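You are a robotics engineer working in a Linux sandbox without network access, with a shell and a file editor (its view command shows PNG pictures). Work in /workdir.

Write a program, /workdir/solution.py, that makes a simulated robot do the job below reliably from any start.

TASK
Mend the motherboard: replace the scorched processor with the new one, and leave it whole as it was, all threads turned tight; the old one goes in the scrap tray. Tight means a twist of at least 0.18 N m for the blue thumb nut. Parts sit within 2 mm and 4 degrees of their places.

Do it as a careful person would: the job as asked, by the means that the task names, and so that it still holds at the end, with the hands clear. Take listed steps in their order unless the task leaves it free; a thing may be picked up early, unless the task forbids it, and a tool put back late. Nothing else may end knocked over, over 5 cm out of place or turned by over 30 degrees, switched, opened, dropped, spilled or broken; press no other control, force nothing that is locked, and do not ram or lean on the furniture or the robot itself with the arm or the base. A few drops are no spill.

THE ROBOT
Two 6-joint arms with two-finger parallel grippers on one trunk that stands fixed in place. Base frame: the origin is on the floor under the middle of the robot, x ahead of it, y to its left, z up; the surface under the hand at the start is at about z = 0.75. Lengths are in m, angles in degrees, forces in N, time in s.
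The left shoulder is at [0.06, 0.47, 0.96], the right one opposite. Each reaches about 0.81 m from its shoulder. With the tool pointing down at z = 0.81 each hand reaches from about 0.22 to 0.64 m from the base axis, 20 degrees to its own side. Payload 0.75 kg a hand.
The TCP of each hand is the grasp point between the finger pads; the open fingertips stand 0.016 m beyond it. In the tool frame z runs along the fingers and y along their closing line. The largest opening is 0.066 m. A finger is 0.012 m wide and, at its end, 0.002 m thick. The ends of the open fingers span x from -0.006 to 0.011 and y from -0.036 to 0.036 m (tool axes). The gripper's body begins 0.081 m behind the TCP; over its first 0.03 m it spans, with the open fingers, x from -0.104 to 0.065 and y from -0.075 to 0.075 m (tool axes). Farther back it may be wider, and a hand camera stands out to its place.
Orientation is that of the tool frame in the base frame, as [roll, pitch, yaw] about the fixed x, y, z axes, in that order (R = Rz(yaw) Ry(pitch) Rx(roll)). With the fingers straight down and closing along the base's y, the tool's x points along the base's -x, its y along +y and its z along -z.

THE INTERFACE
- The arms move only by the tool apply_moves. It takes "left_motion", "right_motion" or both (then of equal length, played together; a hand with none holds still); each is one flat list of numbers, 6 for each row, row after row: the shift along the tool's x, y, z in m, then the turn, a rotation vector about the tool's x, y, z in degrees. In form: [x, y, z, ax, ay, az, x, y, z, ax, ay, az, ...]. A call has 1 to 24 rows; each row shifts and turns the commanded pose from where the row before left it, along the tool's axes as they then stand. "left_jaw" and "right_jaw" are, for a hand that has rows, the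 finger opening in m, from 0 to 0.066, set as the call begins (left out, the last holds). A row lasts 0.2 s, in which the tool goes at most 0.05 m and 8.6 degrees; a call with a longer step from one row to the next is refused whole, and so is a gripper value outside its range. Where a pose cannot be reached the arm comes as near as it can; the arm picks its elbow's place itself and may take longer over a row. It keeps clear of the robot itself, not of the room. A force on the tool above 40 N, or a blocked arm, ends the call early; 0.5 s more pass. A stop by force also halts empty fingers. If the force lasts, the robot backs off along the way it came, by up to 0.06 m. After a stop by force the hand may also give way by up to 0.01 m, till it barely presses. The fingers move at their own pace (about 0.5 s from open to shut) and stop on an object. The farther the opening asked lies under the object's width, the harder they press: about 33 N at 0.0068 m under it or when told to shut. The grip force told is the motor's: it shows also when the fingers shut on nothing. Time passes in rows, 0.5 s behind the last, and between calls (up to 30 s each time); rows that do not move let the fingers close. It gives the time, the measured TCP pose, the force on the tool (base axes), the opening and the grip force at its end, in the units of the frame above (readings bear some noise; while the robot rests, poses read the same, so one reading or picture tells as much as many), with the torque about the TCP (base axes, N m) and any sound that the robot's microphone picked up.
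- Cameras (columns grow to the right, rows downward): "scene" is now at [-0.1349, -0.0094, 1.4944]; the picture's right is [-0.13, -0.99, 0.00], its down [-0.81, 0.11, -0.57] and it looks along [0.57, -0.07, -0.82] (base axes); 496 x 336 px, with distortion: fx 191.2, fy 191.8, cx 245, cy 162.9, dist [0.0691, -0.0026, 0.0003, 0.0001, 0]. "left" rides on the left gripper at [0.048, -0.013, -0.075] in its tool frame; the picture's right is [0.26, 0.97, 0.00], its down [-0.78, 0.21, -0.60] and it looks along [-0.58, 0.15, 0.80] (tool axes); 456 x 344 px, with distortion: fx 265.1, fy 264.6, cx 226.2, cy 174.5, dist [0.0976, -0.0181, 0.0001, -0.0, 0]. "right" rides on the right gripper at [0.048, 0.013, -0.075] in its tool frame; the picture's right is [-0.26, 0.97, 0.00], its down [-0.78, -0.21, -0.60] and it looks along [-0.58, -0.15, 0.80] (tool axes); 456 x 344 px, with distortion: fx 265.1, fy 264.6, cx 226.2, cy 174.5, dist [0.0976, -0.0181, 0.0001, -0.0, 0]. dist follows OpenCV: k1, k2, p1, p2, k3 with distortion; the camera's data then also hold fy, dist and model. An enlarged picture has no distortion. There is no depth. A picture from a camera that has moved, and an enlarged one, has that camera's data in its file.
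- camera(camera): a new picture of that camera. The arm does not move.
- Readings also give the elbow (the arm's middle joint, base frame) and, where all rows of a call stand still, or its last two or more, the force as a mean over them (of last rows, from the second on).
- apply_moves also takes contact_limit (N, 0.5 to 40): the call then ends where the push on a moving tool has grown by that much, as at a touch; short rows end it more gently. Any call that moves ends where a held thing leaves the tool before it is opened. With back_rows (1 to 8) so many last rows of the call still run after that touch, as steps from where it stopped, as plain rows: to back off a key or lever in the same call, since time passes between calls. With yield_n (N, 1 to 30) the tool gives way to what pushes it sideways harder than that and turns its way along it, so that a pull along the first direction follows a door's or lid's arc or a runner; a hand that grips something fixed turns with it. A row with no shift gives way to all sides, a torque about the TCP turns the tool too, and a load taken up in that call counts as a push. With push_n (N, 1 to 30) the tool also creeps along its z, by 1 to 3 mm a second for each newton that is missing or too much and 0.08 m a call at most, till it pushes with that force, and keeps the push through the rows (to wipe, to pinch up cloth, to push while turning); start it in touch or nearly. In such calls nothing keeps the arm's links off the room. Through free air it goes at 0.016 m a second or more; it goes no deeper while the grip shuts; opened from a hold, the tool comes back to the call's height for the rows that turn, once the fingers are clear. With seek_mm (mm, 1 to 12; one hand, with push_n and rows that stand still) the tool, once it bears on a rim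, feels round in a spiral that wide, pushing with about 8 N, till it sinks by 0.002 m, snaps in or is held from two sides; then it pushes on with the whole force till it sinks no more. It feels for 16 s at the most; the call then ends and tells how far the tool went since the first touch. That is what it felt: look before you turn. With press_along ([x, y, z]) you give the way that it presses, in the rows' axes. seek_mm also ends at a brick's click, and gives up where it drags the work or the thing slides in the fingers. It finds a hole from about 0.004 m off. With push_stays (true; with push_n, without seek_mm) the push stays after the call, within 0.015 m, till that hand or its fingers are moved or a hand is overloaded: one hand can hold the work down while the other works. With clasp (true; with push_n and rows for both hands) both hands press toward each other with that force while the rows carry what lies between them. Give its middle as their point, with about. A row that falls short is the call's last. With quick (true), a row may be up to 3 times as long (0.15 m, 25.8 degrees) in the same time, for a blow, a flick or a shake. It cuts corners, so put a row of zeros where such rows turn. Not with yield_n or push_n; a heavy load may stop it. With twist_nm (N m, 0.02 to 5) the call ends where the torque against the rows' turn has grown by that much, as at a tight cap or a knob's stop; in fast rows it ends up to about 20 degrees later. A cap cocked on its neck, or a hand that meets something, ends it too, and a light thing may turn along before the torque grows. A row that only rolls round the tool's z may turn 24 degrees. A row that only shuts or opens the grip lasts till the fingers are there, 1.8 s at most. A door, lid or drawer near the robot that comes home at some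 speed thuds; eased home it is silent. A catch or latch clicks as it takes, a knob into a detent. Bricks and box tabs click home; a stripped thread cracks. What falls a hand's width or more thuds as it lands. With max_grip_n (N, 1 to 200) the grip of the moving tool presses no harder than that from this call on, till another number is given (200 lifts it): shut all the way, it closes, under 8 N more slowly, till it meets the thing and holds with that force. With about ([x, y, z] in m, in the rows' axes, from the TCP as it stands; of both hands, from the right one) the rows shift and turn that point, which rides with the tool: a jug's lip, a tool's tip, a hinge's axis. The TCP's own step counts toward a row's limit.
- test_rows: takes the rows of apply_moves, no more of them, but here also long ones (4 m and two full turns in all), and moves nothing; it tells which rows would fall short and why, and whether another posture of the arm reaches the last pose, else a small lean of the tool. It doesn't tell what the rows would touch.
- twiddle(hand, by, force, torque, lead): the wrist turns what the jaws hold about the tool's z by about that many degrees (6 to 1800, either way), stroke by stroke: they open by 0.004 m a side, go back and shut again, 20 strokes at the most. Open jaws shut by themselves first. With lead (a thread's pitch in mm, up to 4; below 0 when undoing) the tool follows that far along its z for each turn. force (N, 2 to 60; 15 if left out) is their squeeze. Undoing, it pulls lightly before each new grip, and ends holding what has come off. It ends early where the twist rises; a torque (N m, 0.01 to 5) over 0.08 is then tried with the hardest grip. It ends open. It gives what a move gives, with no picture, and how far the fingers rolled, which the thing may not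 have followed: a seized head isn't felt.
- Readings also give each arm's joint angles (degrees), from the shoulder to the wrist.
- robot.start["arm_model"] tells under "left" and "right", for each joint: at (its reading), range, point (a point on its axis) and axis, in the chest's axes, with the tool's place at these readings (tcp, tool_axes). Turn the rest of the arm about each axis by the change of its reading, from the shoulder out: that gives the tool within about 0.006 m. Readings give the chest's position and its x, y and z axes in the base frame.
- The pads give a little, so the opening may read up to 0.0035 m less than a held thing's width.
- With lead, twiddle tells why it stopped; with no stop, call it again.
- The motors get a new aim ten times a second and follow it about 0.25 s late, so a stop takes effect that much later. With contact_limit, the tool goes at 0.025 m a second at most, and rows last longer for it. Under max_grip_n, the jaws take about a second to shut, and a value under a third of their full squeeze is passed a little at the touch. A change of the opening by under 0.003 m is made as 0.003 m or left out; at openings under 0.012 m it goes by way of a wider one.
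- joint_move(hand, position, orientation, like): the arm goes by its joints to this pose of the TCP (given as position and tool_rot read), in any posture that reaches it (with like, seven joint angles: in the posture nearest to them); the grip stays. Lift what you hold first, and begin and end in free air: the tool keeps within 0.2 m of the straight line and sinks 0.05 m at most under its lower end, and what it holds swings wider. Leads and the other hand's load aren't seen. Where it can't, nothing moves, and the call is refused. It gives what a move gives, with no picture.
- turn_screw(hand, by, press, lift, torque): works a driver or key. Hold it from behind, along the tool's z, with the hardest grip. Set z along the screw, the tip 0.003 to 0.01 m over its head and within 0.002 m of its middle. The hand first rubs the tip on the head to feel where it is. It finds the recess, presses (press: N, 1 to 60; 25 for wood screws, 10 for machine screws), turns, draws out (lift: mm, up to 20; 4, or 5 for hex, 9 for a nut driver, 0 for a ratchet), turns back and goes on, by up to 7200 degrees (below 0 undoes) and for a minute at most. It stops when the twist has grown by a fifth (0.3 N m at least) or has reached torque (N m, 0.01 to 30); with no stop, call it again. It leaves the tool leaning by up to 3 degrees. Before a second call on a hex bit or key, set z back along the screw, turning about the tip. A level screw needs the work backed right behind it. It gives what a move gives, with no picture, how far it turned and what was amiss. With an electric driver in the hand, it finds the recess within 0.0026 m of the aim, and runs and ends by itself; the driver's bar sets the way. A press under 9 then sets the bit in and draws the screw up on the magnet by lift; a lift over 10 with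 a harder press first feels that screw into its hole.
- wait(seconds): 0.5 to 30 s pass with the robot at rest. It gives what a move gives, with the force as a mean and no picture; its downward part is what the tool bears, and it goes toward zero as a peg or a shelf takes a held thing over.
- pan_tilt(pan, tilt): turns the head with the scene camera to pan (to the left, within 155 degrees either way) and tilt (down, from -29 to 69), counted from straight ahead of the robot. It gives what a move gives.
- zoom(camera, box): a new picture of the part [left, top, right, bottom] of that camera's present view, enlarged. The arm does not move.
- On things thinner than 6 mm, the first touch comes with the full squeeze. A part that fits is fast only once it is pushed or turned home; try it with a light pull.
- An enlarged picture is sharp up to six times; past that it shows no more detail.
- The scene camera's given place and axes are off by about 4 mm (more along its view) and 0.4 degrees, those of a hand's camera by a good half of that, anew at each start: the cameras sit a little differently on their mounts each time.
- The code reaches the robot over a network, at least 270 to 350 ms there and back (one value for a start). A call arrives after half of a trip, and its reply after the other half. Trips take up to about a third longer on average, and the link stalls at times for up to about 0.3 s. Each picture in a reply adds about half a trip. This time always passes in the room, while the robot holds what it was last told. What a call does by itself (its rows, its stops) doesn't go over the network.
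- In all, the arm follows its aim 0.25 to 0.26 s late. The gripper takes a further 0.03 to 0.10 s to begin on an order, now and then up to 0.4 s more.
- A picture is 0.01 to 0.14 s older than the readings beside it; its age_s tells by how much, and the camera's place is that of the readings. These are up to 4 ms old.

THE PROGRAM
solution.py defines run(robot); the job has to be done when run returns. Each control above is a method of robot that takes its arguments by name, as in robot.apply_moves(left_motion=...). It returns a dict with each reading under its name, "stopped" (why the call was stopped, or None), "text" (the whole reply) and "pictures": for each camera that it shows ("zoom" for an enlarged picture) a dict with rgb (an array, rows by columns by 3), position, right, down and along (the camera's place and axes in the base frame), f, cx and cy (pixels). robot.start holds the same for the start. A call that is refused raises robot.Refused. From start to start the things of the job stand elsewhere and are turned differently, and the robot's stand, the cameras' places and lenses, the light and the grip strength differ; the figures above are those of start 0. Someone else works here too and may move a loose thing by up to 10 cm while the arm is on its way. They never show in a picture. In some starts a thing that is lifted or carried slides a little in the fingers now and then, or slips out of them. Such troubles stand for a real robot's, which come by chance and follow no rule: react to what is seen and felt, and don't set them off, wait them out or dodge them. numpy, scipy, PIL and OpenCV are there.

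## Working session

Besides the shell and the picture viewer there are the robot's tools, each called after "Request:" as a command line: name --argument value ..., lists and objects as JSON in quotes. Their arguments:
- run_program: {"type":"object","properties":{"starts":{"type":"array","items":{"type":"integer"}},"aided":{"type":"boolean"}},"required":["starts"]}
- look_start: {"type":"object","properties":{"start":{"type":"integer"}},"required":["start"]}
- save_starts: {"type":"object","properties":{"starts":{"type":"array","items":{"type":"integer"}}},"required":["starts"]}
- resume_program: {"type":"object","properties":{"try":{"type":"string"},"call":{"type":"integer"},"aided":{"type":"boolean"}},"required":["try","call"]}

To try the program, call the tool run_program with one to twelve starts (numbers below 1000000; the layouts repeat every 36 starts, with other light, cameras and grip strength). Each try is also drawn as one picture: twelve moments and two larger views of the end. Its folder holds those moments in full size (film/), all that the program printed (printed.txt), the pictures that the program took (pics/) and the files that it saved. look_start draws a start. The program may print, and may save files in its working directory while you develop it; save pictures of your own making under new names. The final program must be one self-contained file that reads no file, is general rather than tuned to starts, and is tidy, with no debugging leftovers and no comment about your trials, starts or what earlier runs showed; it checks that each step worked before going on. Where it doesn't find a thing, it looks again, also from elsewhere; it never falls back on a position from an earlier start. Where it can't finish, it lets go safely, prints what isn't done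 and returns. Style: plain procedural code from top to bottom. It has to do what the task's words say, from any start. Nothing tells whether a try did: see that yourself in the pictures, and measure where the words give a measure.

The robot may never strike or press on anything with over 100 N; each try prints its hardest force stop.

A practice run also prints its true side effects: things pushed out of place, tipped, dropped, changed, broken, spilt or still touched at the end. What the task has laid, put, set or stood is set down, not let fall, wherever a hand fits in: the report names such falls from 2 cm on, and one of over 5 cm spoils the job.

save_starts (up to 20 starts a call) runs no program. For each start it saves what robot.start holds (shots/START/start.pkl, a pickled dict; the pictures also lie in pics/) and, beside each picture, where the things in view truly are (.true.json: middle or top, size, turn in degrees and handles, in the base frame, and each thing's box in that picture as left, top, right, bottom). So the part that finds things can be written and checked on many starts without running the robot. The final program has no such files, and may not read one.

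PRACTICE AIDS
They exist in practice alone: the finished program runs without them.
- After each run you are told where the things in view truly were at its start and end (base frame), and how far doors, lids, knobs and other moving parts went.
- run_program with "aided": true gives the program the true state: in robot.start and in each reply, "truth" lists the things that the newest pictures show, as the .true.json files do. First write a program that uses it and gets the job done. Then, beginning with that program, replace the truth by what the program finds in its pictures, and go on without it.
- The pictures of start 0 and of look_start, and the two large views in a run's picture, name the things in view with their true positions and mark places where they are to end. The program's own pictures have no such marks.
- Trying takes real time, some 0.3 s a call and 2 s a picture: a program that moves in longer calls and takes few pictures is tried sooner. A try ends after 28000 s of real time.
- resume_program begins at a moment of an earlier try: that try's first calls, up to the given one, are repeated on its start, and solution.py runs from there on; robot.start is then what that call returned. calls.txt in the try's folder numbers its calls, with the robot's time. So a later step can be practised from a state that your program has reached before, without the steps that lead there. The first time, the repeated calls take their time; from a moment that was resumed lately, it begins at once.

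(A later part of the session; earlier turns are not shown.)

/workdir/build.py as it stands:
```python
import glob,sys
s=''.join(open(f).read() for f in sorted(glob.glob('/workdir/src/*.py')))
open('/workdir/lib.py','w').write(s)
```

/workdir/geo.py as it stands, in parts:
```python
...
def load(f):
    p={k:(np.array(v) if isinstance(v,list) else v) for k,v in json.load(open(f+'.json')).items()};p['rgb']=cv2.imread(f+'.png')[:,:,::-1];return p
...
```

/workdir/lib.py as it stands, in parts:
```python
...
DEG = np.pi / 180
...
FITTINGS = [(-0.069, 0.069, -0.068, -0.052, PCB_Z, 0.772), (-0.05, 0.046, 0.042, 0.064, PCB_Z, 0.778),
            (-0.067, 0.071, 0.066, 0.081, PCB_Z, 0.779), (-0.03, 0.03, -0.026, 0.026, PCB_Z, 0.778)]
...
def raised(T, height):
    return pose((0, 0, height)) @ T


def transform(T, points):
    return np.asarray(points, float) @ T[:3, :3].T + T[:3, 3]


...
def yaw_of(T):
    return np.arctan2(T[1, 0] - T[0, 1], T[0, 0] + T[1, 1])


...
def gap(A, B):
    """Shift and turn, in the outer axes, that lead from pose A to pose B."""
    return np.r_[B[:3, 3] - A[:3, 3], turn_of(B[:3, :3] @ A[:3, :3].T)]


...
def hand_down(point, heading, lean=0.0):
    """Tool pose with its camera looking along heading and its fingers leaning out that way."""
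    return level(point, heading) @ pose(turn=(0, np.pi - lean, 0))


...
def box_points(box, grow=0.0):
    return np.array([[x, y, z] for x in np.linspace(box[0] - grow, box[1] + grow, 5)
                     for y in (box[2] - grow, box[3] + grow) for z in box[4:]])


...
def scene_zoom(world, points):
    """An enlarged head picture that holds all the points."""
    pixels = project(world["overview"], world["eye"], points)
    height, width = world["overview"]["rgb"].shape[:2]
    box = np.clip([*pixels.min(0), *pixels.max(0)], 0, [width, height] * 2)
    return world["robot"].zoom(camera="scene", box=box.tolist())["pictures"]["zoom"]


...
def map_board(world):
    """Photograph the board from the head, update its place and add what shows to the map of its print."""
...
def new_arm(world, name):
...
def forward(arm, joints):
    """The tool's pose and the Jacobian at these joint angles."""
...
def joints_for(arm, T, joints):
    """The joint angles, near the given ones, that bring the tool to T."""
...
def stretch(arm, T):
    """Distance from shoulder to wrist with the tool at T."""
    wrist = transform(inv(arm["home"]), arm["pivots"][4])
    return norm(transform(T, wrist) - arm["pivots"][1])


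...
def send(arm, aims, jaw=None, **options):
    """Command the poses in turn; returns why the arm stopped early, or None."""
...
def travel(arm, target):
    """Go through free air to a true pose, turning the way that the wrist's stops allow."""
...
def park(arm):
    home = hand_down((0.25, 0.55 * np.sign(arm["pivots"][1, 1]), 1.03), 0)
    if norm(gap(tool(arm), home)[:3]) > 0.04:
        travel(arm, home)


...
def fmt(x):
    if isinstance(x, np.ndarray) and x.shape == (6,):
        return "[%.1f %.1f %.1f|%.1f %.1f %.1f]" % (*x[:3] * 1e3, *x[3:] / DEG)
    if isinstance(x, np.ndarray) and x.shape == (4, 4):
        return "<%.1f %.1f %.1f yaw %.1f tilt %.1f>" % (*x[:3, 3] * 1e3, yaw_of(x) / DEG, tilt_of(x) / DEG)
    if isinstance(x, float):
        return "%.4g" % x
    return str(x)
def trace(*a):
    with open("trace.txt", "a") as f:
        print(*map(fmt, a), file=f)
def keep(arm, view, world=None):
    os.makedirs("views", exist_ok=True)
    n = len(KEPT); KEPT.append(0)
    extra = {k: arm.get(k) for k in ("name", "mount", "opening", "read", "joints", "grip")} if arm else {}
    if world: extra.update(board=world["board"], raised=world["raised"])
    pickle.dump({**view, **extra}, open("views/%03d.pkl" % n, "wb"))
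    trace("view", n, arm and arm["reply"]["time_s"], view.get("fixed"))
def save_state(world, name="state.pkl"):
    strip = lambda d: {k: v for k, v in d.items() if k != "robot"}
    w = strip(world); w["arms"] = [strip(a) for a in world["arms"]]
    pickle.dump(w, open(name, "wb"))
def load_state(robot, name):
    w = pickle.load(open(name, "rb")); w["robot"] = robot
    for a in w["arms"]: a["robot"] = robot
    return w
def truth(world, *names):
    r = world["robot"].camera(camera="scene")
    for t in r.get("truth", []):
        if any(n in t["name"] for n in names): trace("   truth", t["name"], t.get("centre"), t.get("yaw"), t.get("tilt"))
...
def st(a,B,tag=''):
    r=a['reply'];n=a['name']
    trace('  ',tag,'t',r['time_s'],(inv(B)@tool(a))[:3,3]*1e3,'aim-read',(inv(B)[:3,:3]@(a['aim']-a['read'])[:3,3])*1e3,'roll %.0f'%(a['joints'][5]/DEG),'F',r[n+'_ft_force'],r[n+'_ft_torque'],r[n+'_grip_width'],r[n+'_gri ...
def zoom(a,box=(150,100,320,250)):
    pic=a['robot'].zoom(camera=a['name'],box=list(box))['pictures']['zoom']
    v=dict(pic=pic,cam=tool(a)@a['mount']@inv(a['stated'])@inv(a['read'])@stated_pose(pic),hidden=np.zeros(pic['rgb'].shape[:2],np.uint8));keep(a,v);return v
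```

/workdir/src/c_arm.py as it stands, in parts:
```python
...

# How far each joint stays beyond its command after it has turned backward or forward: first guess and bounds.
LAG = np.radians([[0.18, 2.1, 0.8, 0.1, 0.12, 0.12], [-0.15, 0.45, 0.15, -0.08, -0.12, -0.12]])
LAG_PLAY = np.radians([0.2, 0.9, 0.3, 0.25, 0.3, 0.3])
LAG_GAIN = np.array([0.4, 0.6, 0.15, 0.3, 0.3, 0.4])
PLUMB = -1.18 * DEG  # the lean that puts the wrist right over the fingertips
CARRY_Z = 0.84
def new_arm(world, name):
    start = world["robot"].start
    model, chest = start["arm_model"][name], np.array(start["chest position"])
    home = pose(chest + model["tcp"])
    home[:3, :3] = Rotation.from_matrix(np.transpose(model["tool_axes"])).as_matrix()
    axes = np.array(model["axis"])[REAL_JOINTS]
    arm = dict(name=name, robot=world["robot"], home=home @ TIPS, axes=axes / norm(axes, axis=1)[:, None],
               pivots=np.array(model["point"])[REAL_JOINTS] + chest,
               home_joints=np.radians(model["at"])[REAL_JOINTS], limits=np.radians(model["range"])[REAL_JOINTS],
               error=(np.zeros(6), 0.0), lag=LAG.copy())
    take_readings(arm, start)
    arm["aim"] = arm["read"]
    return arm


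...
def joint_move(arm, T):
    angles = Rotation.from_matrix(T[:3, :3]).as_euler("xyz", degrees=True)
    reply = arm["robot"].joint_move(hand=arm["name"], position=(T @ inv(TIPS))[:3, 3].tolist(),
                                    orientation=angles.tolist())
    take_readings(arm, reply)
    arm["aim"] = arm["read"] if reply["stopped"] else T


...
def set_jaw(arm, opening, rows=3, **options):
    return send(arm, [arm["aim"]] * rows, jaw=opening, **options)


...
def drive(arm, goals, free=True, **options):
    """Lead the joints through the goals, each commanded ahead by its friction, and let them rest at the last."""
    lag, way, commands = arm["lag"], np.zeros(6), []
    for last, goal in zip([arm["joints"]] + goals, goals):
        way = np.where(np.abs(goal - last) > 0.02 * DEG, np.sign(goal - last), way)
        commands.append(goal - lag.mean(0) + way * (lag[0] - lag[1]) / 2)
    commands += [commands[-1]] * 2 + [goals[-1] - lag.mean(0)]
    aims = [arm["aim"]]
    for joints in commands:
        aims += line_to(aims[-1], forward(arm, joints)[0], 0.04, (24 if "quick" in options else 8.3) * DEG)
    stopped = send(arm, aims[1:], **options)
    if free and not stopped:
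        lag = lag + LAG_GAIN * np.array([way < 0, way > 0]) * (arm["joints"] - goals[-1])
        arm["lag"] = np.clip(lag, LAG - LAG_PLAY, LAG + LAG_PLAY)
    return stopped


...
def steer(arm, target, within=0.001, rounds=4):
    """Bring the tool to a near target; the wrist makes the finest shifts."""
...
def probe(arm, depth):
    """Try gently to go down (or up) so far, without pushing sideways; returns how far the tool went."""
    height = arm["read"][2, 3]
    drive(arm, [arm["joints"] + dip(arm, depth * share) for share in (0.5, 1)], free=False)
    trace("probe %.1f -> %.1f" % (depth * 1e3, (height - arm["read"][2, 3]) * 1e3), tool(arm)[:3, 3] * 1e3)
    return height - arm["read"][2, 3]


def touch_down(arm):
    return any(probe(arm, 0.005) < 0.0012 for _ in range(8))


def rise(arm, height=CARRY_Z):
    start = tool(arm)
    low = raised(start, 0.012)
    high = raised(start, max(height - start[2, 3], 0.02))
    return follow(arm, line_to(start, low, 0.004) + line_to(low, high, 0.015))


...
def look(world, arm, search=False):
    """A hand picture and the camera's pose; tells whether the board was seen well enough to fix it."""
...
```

```bash
cd /workdir; ls runs; ls runs/020_start33 runs/020_start33/film; tail -25 runs/020_start33/trace.txt; tail -3 runs/020_start33/calls.txt; python3 -c "
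import json
d=json.load(open('shots/33/pics/000_scene.true.json'))
for t in (d if isinstance(d,list) else d.get('things',d)): print(t)
"
```

```text
002_start1
004_start1
005_start33
006_start33
007_start33
008_start0
008_start12
008_start19
008_start22
008_start4
008_start7
009_start33
010_start33
011_start33
012_start33
013_start33
014_start12
014_start33
015_start33
016_start12
017_start12
018_start12
019_start12
020_start33
runs/020_start33:
calls.txt
film
film.png
nut-1.pkl
nut1.pkl
pics
printed.txt
solution.py
state.pkl
trace.txt
views

runs/020_start33/film:
00_0s.png
01_23s.png
02_60s.png
03_88s.png
04_113s.png
05_145s.png
06_206s.png
07_257s.png
08_320s.png
09_394s.png
10_541s.png
11_590s.png
nut 1 <66.8 1.9 795.3 yaw 108.1 tilt 0.7> in hand [-6.46  0.56 14.23]
steer [-2.3 1.5 -2.8|-0.2 0.6 0.3] [0.98 1.72 0.53] 543.9
steer [-1.8 -0.2 -2.7|-0.9 0.2 0.3] [1.65 0.15 0.28] 545.5
steer [-1.3 -0.6 -2.5|-1.1 -0.0 0.3] [ 1.55 -0.45  0.34] 547.1
steer [-2.8 0.6 -3.1|-0.1 0.5 0.2] [ 1.92  1.25 -0.18] 548.7
   shut t 550.3 [ 66.8    4.67 802.53] aim-read [2.58 0.17 3.34] roll -151 F [-1.2, 0.1, 0.4] [-0.15, -0.03, 0.04] 0.024 33.1 
   turned 2695 t 554.9 [ 71.35   2.08 804.  ] aim-read [0.39 4.11 5.85] roll 147 F [2.2, -5.6, -2.6] [-0.03, 0.08, -0.02] 0.024 32.7 
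probe -7.0 -> -7.6 [397.98  52.36 811.63]
look 259 [0.5 -0.1 0.4|-0.1 0.3 -0.0]
view 27 559.3 True
nut 1 <68.4 6.5 834.9 yaw -153.5 tilt 1.1> in hand [-3.69 -0.04  7.92]
SAVED 559.3
steer [-3.0 2.0 -6.7|0.2 0.6 0.5] [-0.18 -1.44  1.85] 570.5
steer [-2.8 0.9 -5.0|0.0 0.3 -0.0] [ 1.51 -1.   -1.46] 572.1
steer [-2.7 1.1 -4.9|0.0 0.6 0.1] [ 1.15 -0.85 -0.78] 573.8
steer [-2.0 0.4 -4.7|-0.4 -0.1 0.3] [ 1.28 -1.63 -0.14] 575.5
probe 5.0 -> 1.4 [280.7  331.   765.24]
probe 5.0 -> 1.3 [279.11 332.77 763.92]
probe 5.0 -> 0.5 [277.02 335.07 763.41]
probe 0.0 -> -4.0 [278.62 334.19 767.36]
view 28 584.7 False
nut 0.9875 <-158.1 -192.4 753.6 yaw 75.4 tilt 1.5> in hand [-4.    0.18 13.69]
   truth returned motherboard [0.399, 0.124, 0.772] -108 0
   truth blue thumb nut [0.283, 0.416, 0.757] -74 0
   truth blue thumb nut [0.273, 0.332, 0.757] 28 0
286 585.0 s camera
287 589.0 s apply_moves
288 589.3 s camera
{'name': 'returned motherboard', 'centre': [0.399, 0.124, 0.772], 'size': [0.21, 0.19, 0.044], 'yaw': -108.0, 'tilt': 0, 'foot_top_z': [0.75, 0.794], 'box': [155, 95, 228, 149]}
{'name': 'new processor', 'centre': [0.356, 0.32, 0.759], 'size': [0.045, 0.038, 0.005], 'yaw': -148.0, 'tilt': 0, 'foot_top_z': [0.757, 0.762], 'box': [129, 129, 144, 143]}
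{'name': 'heat sink', 'centre': [0.404, 0.122, 0.797], 'size': [0.154, 0.054, 0.035], 'yaw': -108.0, 'tilt': 0, 'foot_top_z': [0.779, 0.814], 'box': [170, 102, 214, 123]}
{'name': 'blue thumb nut', 'centre': [0.425, 0.185, 0.794], 'size': [0.025, 0.025, 0.015], 'yaw': -108.0, 'tilt': 0, 'foot_top_z': [0.786, 0.801], 'box': [169, 106, 177, 114]}
{'name': 'blue thumb nut', 'centre': [0.384, 0.06, 0.794], 'size': [0.025, 0.025, 0.015], 'yaw': -108.0, 'tilt': 0, 'foot_top_z': [0.786, 0.801], 'box': [206, 112, 213, 120]}
{'name': 'scrap tray', 'top': [0.443, -0.138, 0.754], 'size': [0.124, 0.104], 'yaw': -106.0}
{'name': 'scrap tray', 'centre': [0.443, -0.138, 0.761], 'size': [0.13, 0.11, 0.022], 'yaw': -106.0, 'tilt': 0, 'foot_top_z': [0.75, 0.772], 'box': [244, 89, 283, 120]}
{'name': 'processor holder', 'centre': [0.399, 0.344, 0.76], 'size': [0.11, 0.11, 0.02], 'yaw': -92.0, 'tilt': 0, 'foot_top_z': [0.75, 0.77], 'box': [111, 113, 148, 142]}
{'name': 'processor change leaflet', 'centre': [0.678, 0.062, 0.883], 'size': [0.42, 0.193, 0.265], 'yaw': -82.0, 'tilt': 0, 'foot_top_z': [0.75, 1.015], 'box': [123, -14, 263, 92]}
```

```bash
cd /workdir; cat > solution.py <<'E'
import sys;sys.path.insert(0,'/workdir')
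from lib import *
def run(robot):
    world=dict(robot=robot)
    arms=world['arms']=[new_arm(world,n) for n in('left','right')]
    out=[]
    for a in arms: park(a)
    for a,s in zip(arms,(1,-1)):
        for r,z,roll in ((0.25,0.9,0),(0.35,0.88,0),(0.45,0.88,0),(0.45,0.88,140),(0.45,0.88,-90),(0.56,0.88,0)):
            b=-s*50*DEG
            p=a['pivots'][1]*[1,1,0]+[r*np.cos(b),r*np.sin(b),z]
            travel(a,hand_down(p,b+roll*DEG))
            q0=joints_for(a,a['aim'],a['joints'])
            for k in range(4):
                sg=(-1)**k*np.array([1,1,-1,1,1,1])
                send(a,[forward(a,q0+sg*f*np.radians([1,2.5,1.5,1,1,1]))[0] for f in (0.5,1,1,0.66,0.33,0,0,0)])
                out.append((a['name'],r,roll,sg,q0,a['joints']-q0))
        park(a)
    pickle.dump(out,open('fr.pkl','wb'))
E
python3 build.py
```

```text
(no output)
```

Request:
run_program --starts '[33,12,0,4,7,19,22,6]' --aided true

```text
start 33: the program ran to its end; ended at 184 s after 67 calls; force stops 0; side effects: none; picture: runs/021_start33/film.png
truly, at the start (base frame, m): returned motherboard middle [0.399, 0.124, 0.772], turned -108.0 degrees; new processor middle [0.356, 0.32, 0.759], turned -148.0 degrees; heat sink middle [0.404, 0.122, 0.797], turned -108.0 degrees; blue thumb nut middle [0.425, 0.185, 0.794], turned -108.0 degrees; blue thumb nut middle [0.384, 0.06, 0.794], turned -108.0 degrees; scrap tray top [0.443, -0.138, 0.754], turned -106.0 degrees; scrap tray middle [0.443, -0.138, 0.761], turned -106.0 degrees; processor holder middle [0.399, 0.344, 0.76], turned -92.0 degrees; processor change leaflet middle [0.678, 0.062, 0.883], turned -82.0 degrees
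truly, at the end (base frame, m): returned motherboard middle [0.399, 0.124, 0.772], turned -108.0 degrees; new processor middle [0.356, 0.32, 0.759], turned -148.0 degrees; heat sink middle [0.404, 0.122, 0.797], turned -108.0 degrees; blue thumb nut middle [0.425, 0.185, 0.794], turned -108.0 degrees; blue thumb nut middle [0.384, 0.06, 0.794], turned -108.0 degrees; scrap tray top [0.443, -0.138, 0.754], turned -106.0 degrees; processor holder middle [0.399, 0.344, 0.76], turned -92.0 degrees; folded yellow t-shirt middle [0.577, -0.426, 0.779], turned -89.0 degrees

start 12: the program ran to its end; ended at 190 s after 66 calls; force stops 0; side effects: none; picture: runs/021_start12/film.png
truly, at the start (base frame, m): returned motherboard middle [0.424, 0.023, 0.772], turned -64.0 degrees; new processor middle [0.413, 0.195, 0.759], turned 100.0 degrees; heat sink middle [0.428, 0.025, 0.797], turned -64.0 degrees; blue thumb nut middle [0.4, 0.085, 0.794], turned -64.0 degrees; blue thumb nut middle [0.457, -0.034, 0.794], turned -64.0 degrees; scrap tray top [0.485, -0.212, 0.754], turned -72.0 degrees; scrap tray middle [0.485, -0.212, 0.761], turned -72.0 degrees; processor holder middle [0.405, 0.247, 0.76], turned -83.0 degrees; processor change leaflet middle [0.703, 0.002, 0.883], turned -96.0 degrees
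truly, at the end (base frame, m): returned motherboard middle [0.424, 0.023, 0.772], turned -64.0 degrees; new processor middle [0.413, 0.195, 0.759], turned 100.0 degrees; heat sink middle [0.428, 0.025, 0.797], turned -64.0 degrees; blue thumb nut middle [0.4, 0.085, 0.794], turned -64.0 degrees; blue thumb nut middle [0.457, -0.034, 0.794], turned -64.0 degrees; scrap tray top [0.485, -0.212, 0.754], turned -72.0 degrees

start 0: the program ran to its end; ended at 188 s after 67 calls; force stops 0; side effects: none; picture: runs/021_start0/film.png
truly, at the start (base frame, m): returned motherboard middle [0.435, -0.051, 0.772], turned -58.0 degrees; new processor middle [0.455, 0.238, 0.759], turned -51.0 degrees; heat sink middle [0.439, -0.048, 0.797], turned -58.0 degrees; blue thumb nut middle [0.404, 0.007, 0.794], turned -58.0 degrees; blue thumb nut middle [0.474, -0.104, 0.794], turned -58.0 degrees; scrap tray top [0.539, -0.32, 0.754], turned -92.0 degrees; processor holder middle [0.488, 0.194, 0.76], turned -88.0 degrees
truly, at the end (base frame, m): returned motherboard middle [0.435, -0.051, 0.772], turned -58.0 degrees; new processor middle [0.455, 0.238, 0.759], turned -51.0 degrees; heat sink middle [0.439, -0.048, 0.797], turned -58.0 degrees; blue thumb nut middle [0.404, 0.007, 0.794], turned -58.0 degrees; blue thumb nut middle [0.474, -0.104, 0.794], turned -58.0 degrees; scrap tray top [0.539, -0.32, 0.754], turned -92.0 degrees

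start 4: the program ran to its end; ended at 190 s after 67 calls; force stops 0; side effects: none; picture: runs/021_start4/film.png
truly, at the start (base frame, m): returned motherboard middle [0.413, 0.104, 0.772], turned -51.0 degrees; new processor middle [0.485, 0.312, 0.757], turned 90.0 degrees; heat sink middle [0.417, 0.107, 0.797], turned -51.0 degrees; blue thumb nut middle [0.375, 0.158, 0.794], turned -51.0 degrees; blue thumb nut middle [0.459, 0.056, 0.794], turned -51.0 degrees; scrap tray top [0.483, -0.155, 0.754], turned -109.0 degrees; scrap tray middle [0.483, -0.155, 0.761], turned -109.0 degrees; processor holder middle [0.411, 0.339, 0.76], turned -76.0 degrees; processor change leaflet middle [0.709, 0.146, 0.883], turned -92.0 degrees
truly, at the end (base frame, m): returned motherboard middle [0.413, 0.104, 0.772], turned -51.0 degrees; new processor middle [0.485, 0.312, 0.757], turned 90.0 degrees; heat sink middle [0.417, 0.107, 0.797], turned -51.0 degrees; blue thumb nut middle [0.375, 0.158, 0.794], turned -51.0 degrees; blue thumb nut middle [0.459, 0.056, 0.794], turned -51.0 degrees; scrap tray top [0.483, -0.155, 0.754], turned -109.0 degrees; processor holder middle [0.411, 0.339, 0.76], turned -76.0 degrees

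start 7: the program ran to its end; ended at 190 s after 67 calls; force stops 0; side effects: none; picture: runs/021_start7/film.png
truly, at the start (base frame, m): returned motherboard middle [0.391, 0.01, 0.772], turned -90.0 degrees; new processor middle [0.417, 0.256, 0.759], turned -29.0 degrees; heat sink middle [0.396, 0.01, 0.797], turned -90.0 degrees; blue thumb nut middle [0.396, 0.076, 0.794], turned -90.0 degrees; blue thumb nut middle [0.395, -0.056, 0.794], turned -90.0 degrees; scrap tray top [0.463, -0.208, 0.754], turned -96.0 degrees; processor holder middle [0.447, 0.301, 0.76], turned -102.0 degrees; scrap tray middle [0.463, -0.208, 0.761], turned -96.0 degrees; processor change leaflet middle [0.705, -0.057, 0.883], turned -79.0 degrees
truly, at the end (base frame, m): returned motherboard middle [0.391, 0.01, 0.772], turned -90.0 degrees; new processor middle [0.417, 0.256, 0.759], turned -29.0 degrees; heat sink middle [0.396, 0.01, 0.797], turned -90.0 degrees; blue thumb nut middle [0.396, 0.076, 0.794], turned -90.0 degrees; blue thumb nut middle [0.395, -0.056, 0.794], turned -90.0 degrees; scrap tray top [0.463, -0.208, 0.754], turned -96.0 degrees; processor holder middle [0.447, 0.301, 0.76], turned -102.0 degrees

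start 19: the program ran to its end; ended at 191 s after 66 calls; force stops 0; side effects: none; picture: runs/021_start19/film.png
truly, at the start (base frame, m): returned motherboard middle [0.377, 0.037, 0.772], turned -93.0 degrees; new processor middle [0.528, 0.265, 0.771], turned 137.0 degrees; heat sink middle [0.382, 0.036, 0.797], turned -93.0 degrees; blue thumb nut middle [0.386, 0.102, 0.794], turned -93.0 degrees; blue thumb nut middle [0.378, -0.03, 0.794], turned -93.0 degrees; scrap tray top [0.534, -0.168, 0.754], turned -74.0 degrees; scrap tray middle [0.534, -0.168, 0.761], turned -74.0 degrees; processor holder middle [0.495, 0.267, 0.76], turned -83.0 degrees
truly, at the end (base frame, m): returned motherboard middle [0.377, 0.037, 0.772], turned -93.0 degrees; new processor middle [0.528, 0.265, 0.771], turned 137.0 degrees; heat sink middle [0.382, 0.036, 0.797], turned -93.0 degrees; blue thumb nut middle [0.386, 0.102, 0.794], turned -93.0 degrees; blue thumb nut middle [0.378, -0.03, 0.794], turned -93.0 degrees; scrap tray top [0.534, -0.168, 0.754], turned -74.0 degrees

start 22: the program ran to its end; ended at 191 s after 67 calls; force stops 0; side effects: none; picture: runs/021_start22/film.png
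truly, at the start (base frame, m): returned motherboard middle [0.413, 0.02, 0.772], turned -92.0 degrees; new processor middle [0.383, 0.183, 0.758], turned 45.0 degrees; heat sink middle [0.418, 0.02, 0.797], turned -92.0 degrees; blue thumb nut middle [0.42, 0.086, 0.794], turned -92.0 degrees; blue thumb nut middle [0.415, -0.046, 0.794], turned -92.0 degrees; scrap tray top [0.489, -0.223, 0.754], turned -96.0 degrees; processor holder middle [0.45, 0.221, 0.76], turned -96.0 degrees; scrap tray middle [0.489, -0.223, 0.761], turned -96.0 degrees
truly, at the end (base frame, m): returned motherboard middle [0.413, 0.02, 0.772], turned -92.0 degrees; new processor middle [0.383, 0.183, 0.758], turned 45.0 degrees; heat sink middle [0.418, 0.02, 0.797], turned -92.0 degrees; blue thumb nut middle [0.42, 0.086, 0.794], turned -92.0 degrees; blue thumb nut middle [0.415, -0.046, 0.794], turned -92.0 degrees; scrap tray top [0.489, -0.223, 0.754], turned -96.0 degrees

start 6: the program ran to its end; ended at 189 s after 66 calls; force stops 0; side effects: none; picture: runs/021_start6/film.png
truly, at the start (base frame, m): returned motherboard middle [0.485, -0.069, 0.772], turned -100.0 degrees; new processor middle [0.446, 0.247, 0.759], turned -81.0 degrees; heat sink middle [0.49, -0.07, 0.797], turned -100.0 degrees; blue thumb nut middle [0.501, -0.005, 0.794], turned -100.0 degrees; blue thumb nut middle [0.478, -0.135, 0.794], turned -100.0 degrees; scrap tray top [0.517, -0.32, 0.754], turned -103.0 degrees; processor holder middle [0.46, 0.187, 0.76], turned -103.0 degrees; scrap tray middle [0.517, -0.32, 0.761], turned -103.0 degrees
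truly, at the end (base frame, m): returned motherboard middle [0.485, -0.069, 0.772], turned -100.0 degrees; new processor middle [0.446, 0.247, 0.759], turned -81.0 degrees; heat sink middle [0.49, -0.07, 0.797], turned -100.0 degrees; blue thumb nut middle [0.501, -0.005, 0.794], turned -100.0 degrees; blue thumb nut middle [0.478, -0.135, 0.794], turned -100.0 degrees; scrap tray top [0.517, -0.32, 0.754], turned -103.0 degrees
```

```bash
cd /workdir; cat > t15.py <<'E'
import pickle,glob,numpy as np
np.set_printoptions(precision=2,suppress=True,linewidth=200)
A=[]
for f in sorted(glob.glob('runs/021*/fr.pkl')):
    d=pickle.load(open(f,'rb'))
    e=np.degrees([x[5] for x in d]).reshape(2,6,4,6);sg=np.array([x[3] for x in d]).reshape(2,6,4,6)
    A.append((e.mean(2),(e*sg).mean(2)))
A=np.array(A) # start, centre/half, arm, posture, joint
for j in (1,2):
    print('joint',j)
    for s in range(len(A)):
        print(' c',A[s,0,0,:,j],A[s,0,1,:,j],' h',A[s,1,0,:,j],A[s,1,1,:,j])
for j in (0,3,4,5):
    print('joint',j,'c',A[:,0,:,:,j].mean(0).ravel(),'sd',A[:,0,:,:,j].std(0).mean().round(2),'\n  h',A[:,1,:,:,j].mean((0,1)),'by start',A[:,1,:,:,j].mean((1,2)))
E
python3 t15.py
```

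```text
joint 1
 c [-0.26  0.03  0.24  0.21  0.23  1.02] [-0.09  0.22  0.27  0.29  0.44  1.05]  h [0.34 0.71 0.76 0.67 0.75 1.05] [0.47 0.65 0.92 0.85 0.82 0.98]
 c [-0.15 -0.04  0.34  0.23  0.46  0.92] [-0.16  0.14  0.3   0.21  0.47  1.09]  h [0.54 0.7  0.91 0.74 0.89 1.21] [0.4  0.69 0.84 0.78 0.81 0.96]
 c [-0.02  0.07  0.15  0.24  0.41  1.09] [-0.03  0.    0.28  0.13  0.59  0.95]  h [0.4  0.56 0.79 0.74 0.69 0.6 ] [0.46 0.57 0.81 0.69 0.7  0.76]
 c [-0.06  0.26  0.37  0.3   0.46  1.42] [-0.03  0.12  0.35  0.33  0.49  1.18]  h [0.5  0.61 0.82 0.79 0.85 1.23] [0.46 0.64 0.83 0.78 0.77 1.01]
 c [0.06 0.34 0.43 0.47 0.57 1.05] [-0.18  0.02  0.16  0.19  0.23  0.8 ]  h [0.39 0.68 0.84 0.78 0.79 0.95] [0.51 0.62 0.84 0.88 0.88 1.18]
 c [-0.19  0.04  0.21  0.29  0.37  0.75] [-0.57 -0.3  -0.09 -0.02  0.01  0.65]  h [0.47 0.65 0.86 0.72 0.77 1.01] [0.4  0.68 0.82 0.75 0.83 1.04]
 c [-0.06  0.05  0.37  0.23  0.35  1.15] [-0.12  0.18  0.55  0.38  0.45  0.89]  h [0.47 0.7  0.73 0.72 0.67 0.93] [0.47 0.65 0.83 0.94 0.81 1.03]
 c [0.07 0.22 0.39 0.3  0.4  1.31] [-0.17 -0.    0.2   0.2   0.35  0.98]  h [0.45 0.71 0.75 0.7  0.71 1.16] [0.53 0.69 0.88 0.85 0.83 0.97]
joint 2
 c [ 0.34  0.23  0.16  0.24  0.05 -0.88] [ 0.25  0.2   0.24  0.28 -0.01 -0.7 ]  h [0.27 0.4  0.27 0.19 0.3  0.38] [0.51 0.45 0.62 0.62 0.52 0.44]
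 c [ 0.16  0.22  0.2   0.14 -0.13 -0.82] [ 0.09 -0.04  0.05  0.22 -0.16 -1.05]  h [0.45 0.38 0.55 0.43 0.5  0.76] [0.46 0.5  0.49 0.39 0.48 0.49]
 c [ 0.21  0.18  0.34  0.27 -0.   -0.9 ] [ 0.2   0.19  0.15  0.42 -0.11 -0.63]  h [ 0.36  0.36  0.44  0.44  0.25 -0.32] [0.49 0.47 0.53 0.41 0.39 0.16]
 c [ 0.21  0.01  0.11  0.19 -0.01 -1.22] [ 0.1   0.    0.02  0.01 -0.24 -1.23]  h [0.5  0.49 0.48 0.48 0.55 0.68] [0.45 0.46 0.47 0.42 0.39 0.39]
 c [ 0.26  0.11  0.25  0.18  0.14 -0.39] [ 0.25  0.21  0.2   0.19  0.06 -0.57]  h [0.29 0.46 0.46 0.36 0.39 0.45] [0.46 0.38 0.39 0.45 0.64 0.54]
 c [ 0.28  0.29  0.32  0.29 -0.02 -0.34] [ 0.62  0.46  0.47  0.37  0.38 -0.33]  h [0.42 0.55 0.63 0.37 0.47 0.51] [0.44 0.61 0.54 0.44 0.56 0.58]
 c [ 0.29  0.22  0.01  0.3   0.03 -1.16] [ 0.28  0.15 -0.04  0.19  0.1  -0.25]  h [0.45 0.47 0.33 0.41 0.28 0.37] [0.48 0.51 0.56 0.73 0.42 0.46]
 c [ 0.02  0.   -0.06  0.11 -0.08 -1.43] [ 0.27  0.25  0.21  0.37  0.02 -0.88]  h [0.35 0.45 0.41 0.35 0.22 0.79] [0.44 0.38 0.5  0.52 0.49 0.29]
joint 0 c [ 0.06  0.   -0.05 -0.12 -0.13 -0.09 -0.06 -0.04 -0.06 -0.01 -0.02  0.03] sd 0.06 
  h [0.07 0.11 0.12 0.12 0.12 0.09] by start [0.1  0.13 0.11 0.12 0.11 0.1  0.1  0.09]
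joint 3 c [-0.17 -0.13 -0.09 -0.05 -0.14 -0.11 -0.02  0.07  0.01  0.01  0.14  0.  ] sd 0.18 
  h [0.17 0.15 0.14 0.12 0.17 0.16] by start [0.18 0.18 0.13 0.15 0.12 0.18 0.13 0.14]
joint 4 c [-0.31 -0.22 -0.15 -0.25 -0.11  0.46 -0.32 -0.22 -0.11 -0.28 -0.15  0.33] sd 0.12 
  h [0.19 0.21 0.21 0.2  0.2  0.21] by start [0.21 0.23 0.18 0.23 0.18 0.23 0.19 0.18]
joint 5 c [ 0.12  0.04  0.02 -0.19 -0.18 -0.19 -0.1  -0.15 -0.09  0.02  0.04  0.08] sd 0.12 
  h [0.02 0.08 0.19 0.16 0.13 0.08] by start [0.11 0.17 0.08 0.1  0.12 0.1  0.14 0.08]
```

```bash
cd /workdir; cat > t16.py <<'E'
from lib import *
import glob
w=pickle.load(open('runs/020_start33/state.pkl','rb'));a=w['arms'][0]
for f in sorted(glob.glob('runs/020_start33/views/*.pkl'))[1::3]:
    v=pickle.load(open(f,'rb'))
    print(fmt(gap(forward(a,v['joints'])[0],v['read'])),'%.3f'%stretch(a,v['read']),(joints_for(a,v['read'],v['joints'])-v['joints'])/DEG, v['joints']/DEG)
s=pickle.load(open('shots/33/start.pkl','rb'));print(s['arm_model']['left'])
E
python3 t16.py
```

```text
[0.0 0.0 0.0|0.0 0.0 0.0] 0.520 [-0.    0.   -0.01 -0.    0.01  0.02] [44.36 32.07 72.88 -0.41 75.4   0.01]
[0.1 -0.0 -0.1|0.0 0.0 0.0] 0.464 [-0.01  0.04 -0.06  0.03  0.05 -0.01] [  38.17   29.87   91.41    0.     57.7  -150.99]
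[-0.0 -0.0 -0.0|-0.0 -0.0 -0.0] 0.470 [-0.   -0.01  0.02  0.02 -0.04 -0.02] [  38.55   33.13   89.41   -1.98   57.19 -150.9 ]
[0.1 -0.1 -0.0|0.0 0.1 0.0] 0.470 [-0.01  0.07 -0.12  0.02  0.12  0.02] [  38.26   33.21   89.64   -0.99   57.47 -151.38]
[0.1 -0.0 -0.0|0.0 0.0 0.0] 0.472 [-0.    0.04 -0.07 -0.02  0.07  0.02] [  38.42   33.31   89.06   -1.03   58.48 -151.39]
[-0.0 -0.1 -0.2|-0.0 -0.0 0.0] 0.242 [ 0.01  0.03  0.01  0.02 -0.05 -0.  ] [ 13.23  10.16 144.12   0.32  28.79  -0.99]
[0.1 -0.0 -0.0|0.0 0.0 -0.0] 0.535 [-0.01  0.05 -0.1   0.02  0.09 -0.02] [  51.99   44.91   67.28   -1.2    69.09 -151.5 ]
[0.0 -0.0 0.0|0.0 0.0 0.0] 0.535 [ 0.01  0.03 -0.06 -0.01  0.06  0.03] [  51.51   44.39   67.39   -1.     69.2  -152.09]
[0.0 -0.1 -0.0|0.0 0.1 0.0] 0.532 [-0.02  0.05 -0.09  0.05  0.08  0.  ] [  52.3    44.02   68.57   -1.87   68.68 -151.58]
[0.0 0.1 -0.0|-0.0 0.0 0.0] 0.266 [-0.02  0.01 -0.01  0.02  0.01  0.01] [ 33.25  11.41 139.21  -1.49  32.91  -0.48]
{'at': [17.52, 0.31, 0.0, 90.29, -0.06, 90.28, 17.38], 'range': [[-175.0, 175.0], [-104.0, 70.0], [0.0, 0.0], [2.0, 178.0], [-175.0, 175.0], [-105.0, 126.0], [-175.0, 175.0]], 'point': [[0.06, 0.47, -0.0481], [0.06, 0.47, 0.0], [0.06, 0.47, 0.0], [0.1183, 0.4516, 0.2997], [0.309, 0.3914, 0.2976], [0.4044, 0.3613, 0.2965], [0.4029, 0.3618, 0.1918]], 'axis': [[0.0, 0.0, -1.0], [0.3011, 0.9536, 0.0], [0.0, 0.0, 0.0], [0.3011, 0.9536, 0.0], [-0.9535, 0.3011, 0.0105], [0.3011, 0.9536, 0.001], [0.0143, -0.0056, 0.9999]], 'slides': [False, False, False, False, False, False, False], 'tcp': [0.4016, 0.3624, 0.0968], 'tool_axes': [[-0.9999, 0.0018, 0.0135], [0.0019, 1.0, 0.0056], [-0.0135, 0.0056, -0.9999]]}
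```

```bash
cd /workdir; sed -i 's/    for a in arms: park(a)/    for a in arms: park(a);joint_move(a,raised(a["aim"],0.01))/' solution.py; sed -i 's/021/022/' t15.py
```

```text
(no output)
```

Request:
run_program --starts '[33,12,0,19]' --aided true

```text
start 33: the program ran to its end; ended at 186 s after 69 calls; force stops 0; side effects: none; picture: runs/022_start33/film.png
truly, at the start (base frame, m): returned motherboard middle [0.399, 0.124, 0.772], turned -108.0 degrees; new processor middle [0.356, 0.32, 0.759], turned -148.0 degrees; heat sink middle [0.404, 0.122, 0.797], turned -108.0 degrees; blue thumb nut middle [0.425, 0.185, 0.794], turned -108.0 degrees; blue thumb nut middle [0.384, 0.06, 0.794], turned -108.0 degrees; scrap tray top [0.443, -0.138, 0.754], turned -106.0 degrees; scrap tray middle [0.443, -0.138, 0.761], turned -106.0 degrees; processor holder middle [0.399, 0.344, 0.76], turned -92.0 degrees; processor change leaflet middle [0.678, 0.062, 0.883], turned -82.0 degrees
truly, at the end (base frame, m): returned motherboard middle [0.399, 0.124, 0.772], turned -108.0 degrees; new processor middle [0.356, 0.32, 0.759], turned -148.0 degrees; heat sink middle [0.404, 0.122, 0.797], turned -108.0 degrees; blue thumb nut middle [0.425, 0.185, 0.794], turned -108.0 degrees; blue thumb nut middle [0.384, 0.06, 0.794], turned -108.0 degrees; scrap tray top [0.443, -0.138, 0.754], turned -106.0 degrees; processor holder middle [0.399, 0.344, 0.76], turned -92.0 degrees; folded yellow t-shirt middle [0.577, -0.426, 0.779], turned -89.0 degrees

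start 12: the program ran to its end; ended at 192 s after 68 calls; force stops 0; side effects: none; picture: runs/022_start12/film.png
truly, at the start (base frame, m): returned motherboard middle [0.424, 0.023, 0.772], turned -64.0 degrees; new processor middle [0.413, 0.195, 0.759], turned 100.0 degrees; heat sink middle [0.428, 0.025, 0.797], turned -64.0 degrees; blue thumb nut middle [0.4, 0.085, 0.794], turned -64.0 degrees; blue thumb nut middle [0.457, -0.034, 0.794], turned -64.0 degrees; scrap tray top [0.485, -0.212, 0.754], turned -72.0 degrees; scrap tray middle [0.485, -0.212, 0.761], turned -72.0 degrees; processor holder middle [0.405, 0.247, 0.76], turned -83.0 degrees; processor change leaflet middle [0.703, 0.002, 0.883], turned -96.0 degrees
truly, at the end (base frame, m): returned motherboard middle [0.424, 0.023, 0.772], turned -64.0 degrees; new processor middle [0.413, 0.195, 0.759], turned 100.0 degrees; heat sink middle [0.428, 0.025, 0.797], turned -64.0 degrees; blue thumb nut middle [0.4, 0.085, 0.794], turned -64.0 degrees; blue thumb nut middle [0.457, -0.034, 0.794], turned -64.0 degrees; scrap tray top [0.485, -0.212, 0.754], turned -72.0 degrees

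start 0: the program ran to its end; ended at 190 s after 69 calls; force stops 0; side effects: none; picture: runs/022_start0/film.png
truly, at the start (base frame, m): returned motherboard middle [0.435, -0.051, 0.772], turned -58.0 degrees; new processor middle [0.455, 0.238, 0.759], turned -51.0 degrees; heat sink middle [0.439, -0.048, 0.797], turned -58.0 degrees; blue thumb nut middle [0.404, 0.007, 0.794], turned -58.0 degrees; blue thumb nut middle [0.474, -0.104, 0.794], turned -58.0 degrees; scrap tray top [0.539, -0.32, 0.754], turned -92.0 degrees; processor holder middle [0.488, 0.194, 0.76], turned -88.0 degrees
truly, at the end (base frame, m): returned motherboard middle [0.435, -0.051, 0.772], turned -58.0 degrees; new processor middle [0.455, 0.238, 0.759], turned -51.0 degrees; heat sink middle [0.439, -0.048, 0.797], turned -58.0 degrees; blue thumb nut middle [0.404, 0.007, 0.794], turned -58.0 degrees; blue thumb nut middle [0.474, -0.104, 0.794], turned -58.0 degrees; scrap tray top [0.539, -0.32, 0.754], turned -92.0 degrees

start 19: the program ran to its end; ended at 193 s after 68 calls; force stops 0; side effects: none; picture: runs/022_start19/film.png
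truly, at the start (base frame, m): returned motherboard middle [0.377, 0.037, 0.772], turned -93.0 degrees; new processor middle [0.528, 0.265, 0.771], turned 137.0 degrees; heat sink middle [0.382, 0.036, 0.797], turned -93.0 degrees; blue thumb nut middle [0.386, 0.102, 0.794], turned -93.0 degrees; blue thumb nut middle [0.378, -0.03, 0.794], turned -93.0 degrees; scrap tray top [0.534, -0.168, 0.754], turned -74.0 degrees; scrap tray middle [0.534, -0.168, 0.761], turned -74.0 degrees; processor holder middle [0.495, 0.267, 0.76], turned -83.0 degrees
truly, at the end (base frame, m): returned motherboard middle [0.377, 0.037, 0.772], turned -93.0 degrees; new processor middle [0.528, 0.265, 0.771], turned 137.0 degrees; heat sink middle [0.382, 0.036, 0.797], turned -93.0 degrees; blue thumb nut middle [0.386, 0.102, 0.794], turned -93.0 degrees; blue thumb nut middle [0.378, -0.03, 0.794], turned -93.0 degrees; scrap tray top [0.534, -0.168, 0.754], turned -74.0 degrees
```

```bash
cd /workdir; python3 t15.py
```

```text
joint 1
 c [0.39 0.7  1.04 0.97 1.02 1.47] [0.47 0.77 0.99 0.9  1.02 1.25]  h [0.54 0.63 0.8  0.7  0.76 0.97] [0.42 0.56 0.85 0.76 0.86 1.03]
 c [0.42 0.68 0.9  0.81 1.18 1.38] [0.48 0.75 0.89 0.9  1.17 1.51]  h [0.45 0.66 0.86 0.73 0.82 1.1 ] [0.49 0.66 0.78 0.78 0.76 1.05]
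 c [0.62 0.63 0.8  0.89 0.99 1.31] [0.45 0.72 0.98 0.86 1.17 1.35]  h [0.46 0.56 0.77 0.68 0.72 0.79] [0.39 0.58 0.65 0.69 0.69 0.73]
 c [0.39 0.72 0.87 0.84 1.   1.41] [0.5  0.7  1.01 0.99 1.14 1.37]  h [0.47 0.6  0.93 0.75 0.67 1.26] [0.47 0.63 0.82 0.79 0.87 1.21]
joint 2
 c [0.39 0.4  0.36 0.49 0.29 0.18] [0.32 0.41 0.46 0.61 0.34 0.48]  h [0.4  0.33 0.35 0.23 0.36 0.17] [0.46 0.38 0.53 0.5  0.56 0.47]
 c [0.34 0.37 0.66 0.58 0.25 0.13] [ 0.31  0.25  0.55  0.59  0.18 -0.12]  h [0.42 0.32 0.49 0.42 0.38 0.64] [0.51 0.49 0.41 0.35 0.41 0.6 ]
 c [0.19 0.42 0.63 0.57 0.43 0.25] [0.37 0.33 0.46 0.66 0.33 0.34]  h [0.39 0.32 0.34 0.32 0.3  0.06] [0.49 0.48 0.26 0.45 0.36 0.08]
 c [0.39 0.37 0.63 0.58 0.38 0.35] [0.29 0.45 0.48 0.47 0.18 0.24]  h [0.41 0.38 0.57 0.36 0.2  0.84] [0.44 0.42 0.36 0.41 0.61 0.75]
joint 0 c [-0.   -0.01 -0.04 -0.12 -0.13 -0.1   0.02  0.01 -0.06 -0.01 -0.02  0.05] sd 0.04 
  h [0.12 0.13 0.12 0.12 0.14 0.09] by start [0.12 0.13 0.09 0.14]
joint 3 c [ 0.   -0.05 -0.    0.03 -0.04  0.01 -0.05 -0.03 -0.04 -0.04  0.02  0.01] sd 0.05 
  h [0.11 0.11 0.16 0.15 0.12 0.15] by start [0.14 0.18 0.11 0.11]
joint 4 c [ 0.14  0.05 -0.09 -0.06  0.01  0.1   0.15  0.05  0.02 -0.15  0.01  0.06] sd 0.07 
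  h [0.24 0.17 0.16 0.16 0.19 0.26] by start [0.2  0.19 0.17 0.22]
joint 5 c [ 0.03  0.01 -0.01 -0.21 -0.25 -0.2   0.04 -0.05 -0.04  0.1   0.12  0.14] sd 0.07 
  h [0.04 0.07 0.19 0.15 0.13 0.09] by start [0.11 0.13 0.08 0.14]
```

```bash
cd /workdir; python3 - <<'E'
import re
s=open('src/c_arm.py').read()
s=s.replace('''# How far each joint stays beyond its command after it has turned backward or forward: first guess and bounds.
LAG = np.radians([[0.18, 2.1, 0.8, 0.1, 0.12, 0.12], [-0.15, 0.45, 0.15, -0.08, -0.12, -0.12]])
LAG_PLAY = np.radians([0.2, 0.9, 0.3, 0.25, 0.3, 0.3])
LAG_GAIN = np.array([0.4, 0.6, 0.15, 0.3, 0.3, 0.4])
''','''# A joint rests beyond its command by its sag, give or take its friction; both grow with the arm's reach.
SAG = np.radians([[0, -0.22, 0.4, 0, 0, 0], [0, 2.7, 0, 0, 0, 0]])
FRICTION = np.radians([[0.13, 0.05, 0.38, 0.12, 0.16, 0.11], [0, 1.62, 0, 0, 0, 0]])
TRIM_LIMIT = np.radians([0.2, 0.9, 0.4, 0.25, 0.3, 0.3])
TRIM_GAIN = np.array([0.4, 0.6, 0.15, 0.3, 0.3, 0.4])
''')
s=s.replace("lag=LAG.copy())","trim=np.zeros((2, 6)))")
s=s.replace('''    lag, way, commands = arm["lag"], np.zeros(6), []
''','''    reach = np.array([1, norm(arm["read"][:2, 3] - arm["pivots"][1, :2])])
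    lag = reach @ SAG + np.outer([1, -1], reach @ FRICTION) + arm["trim"]
    way, commands = np.zeros(6), []
''')
s=s.replace('''        lag = lag + LAG_GAIN * np.array([way < 0, way > 0]) * (arm["joints"] - goals[-1])
        arm["lag"] = np.clip(lag, LAG - LAG_PLAY, LAG + LAG_PLAY)
''','''        trim = arm["trim"] + TRIM_GAIN * np.array([way < 0, way > 0]) * (arm["joints"] - goals[-1])
        arm["trim"] = np.clip(trim, -TRIM_LIMIT, TRIM_LIMIT)
''')
open('src/c_arm.py','w').write(s)
E
cat > solution.py <<'E'
import sys;sys.path.insert(0,'/workdir')
from lib import *
def run(robot):
    world=load_state(robot,'/workdir/runs/020_start33/state.pkl')
    for a in world['arms']:
        a['trim']=np.zeros((2,6));joint_move(a,raised(a['aim'],0.02))
    B=world['board'];a=world['arms'][0];c=B[:3,3];y=yaw_of(B)
    for h in (y+np.pi/2,y):
        travel(a,hand_down(c+[0,0,.87],h));set_jaw(a,.066);look(world,a,True)
        steer(a,hand_down(c+[0,0,.825],h));look(world,a)
    steer(a,hand_down(c+[0,0,.797],y));look(world,a);steer(a,hand_down(c+[0,0,.797],y));
    st(a,B,'open');set_jaw(a,0);st(a,B,'shut');look(world,a)
    for k in range(5):
        probe(a,-0.005);st(a,B,'up')
    look(world,a)
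    rise(a,.87);st(a,B,'high');look(world,a)
    T=hand_down((0.29,0.21,0.797-0.029),y)
    travel(a,raised(T,.08));steer(a,raised(T,.004),.002);look(world,a);touch_down(a);probe(a,0);set_jaw(a,.066);look(world,a);rise(a,.86);look(world,a)
    truth(world,'sink','board','proc')
    park(a);world['raised']=FITTINGS;trace(map_board(world),world['board'])
    keep(None,dict(pic=scene_zoom(world,transform(B,box_points(FITTINGS[3],0.02)))))
    travel(a,hand_down(c+[0,0,.85],y));set_jaw(a,.046);look(world,a,True)
    steer(a,hand_down(c+[0,0,.81],y));look(world,a)
    steer(a,hand_down(c+[0,0,.79],y));look(world,a);zoom(a,(110,70,350,290))
    save_state(world)
E
python3 build.py
```

```text
(no output)
```

Request:
resume_program --try "020_start33" --call 288 --aided true

```text
start 33: the program crashed; ended at 656 s after 41 calls; force stops 0; side effects: none; picture: runs/023_start33/film.png
truly, at the start (base frame, m): returned motherboard middle [0.399, 0.124, 0.772], turned -108.0 degrees; new processor middle [0.356, 0.32, 0.759], turned -148.0 degrees; heat sink middle [0.404, 0.122, 0.797], turned -108.0 degrees; blue thumb nut middle [0.425, 0.185, 0.794], turned -108.0 degrees; blue thumb nut middle [0.384, 0.06, 0.794], turned -108.0 degrees; scrap tray top [0.443, -0.138, 0.754], turned -106.0 degrees; scrap tray middle [0.443, -0.138, 0.761], turned -106.0 degrees; processor holder middle [0.399, 0.344, 0.76], turned -92.0 degrees; processor change leaflet middle [0.678, 0.062, 0.883], turned -82.0 degrees
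truly, at the end (base frame, m): returned motherboard middle [0.399, 0.124, 0.772], turned -108.0 degrees; new processor middle [0.356, 0.32, 0.759], turned -148.0 degrees; heat sink middle [0.279, 0.21, 0.767], turned -108.0 degrees; blue thumb nut middle [0.283, 0.416, 0.757], turned -74.0 degrees; blue thumb nut middle [0.273, 0.332, 0.757], turned 28.0 degrees; scorched processor middle [0.404, 0.122, 0.777], turned -108.0 degrees; scrap tray top [0.443, -0.138, 0.754], turned -106.0 degrees; processor holder middle [0.399, 0.344, 0.76], turned -92.0 degrees
Traceback (most recent call last):
  File "solution.py", line 22, in run
    travel(a,hand_down(c+[0,0,.85],y));set_jaw(a,.046);look(world,a,True)
    ~~~~~~^^^^^^^^^^^^^^^^^^^^^^^^^^^^
  File "/workdir/lib.py", line 514, in travel
    return send(arm, path)
  File "/workdir/lib.py", line 486, in send
    take_readings(arm, arm["robot"].apply_moves(**{name + "_motion": [float(x) for x in rows]}, **options))
                       ~~~~~~~~~~~~~~~~~~~~~~~~^^^^^^^^^^^^^^^^^^^^^^^^^^^^^^^^^^^^^^^^^^^^^^^^^^^^^^^^^^^
Refused: row 1 steps farther than a row can; nothing moved
```

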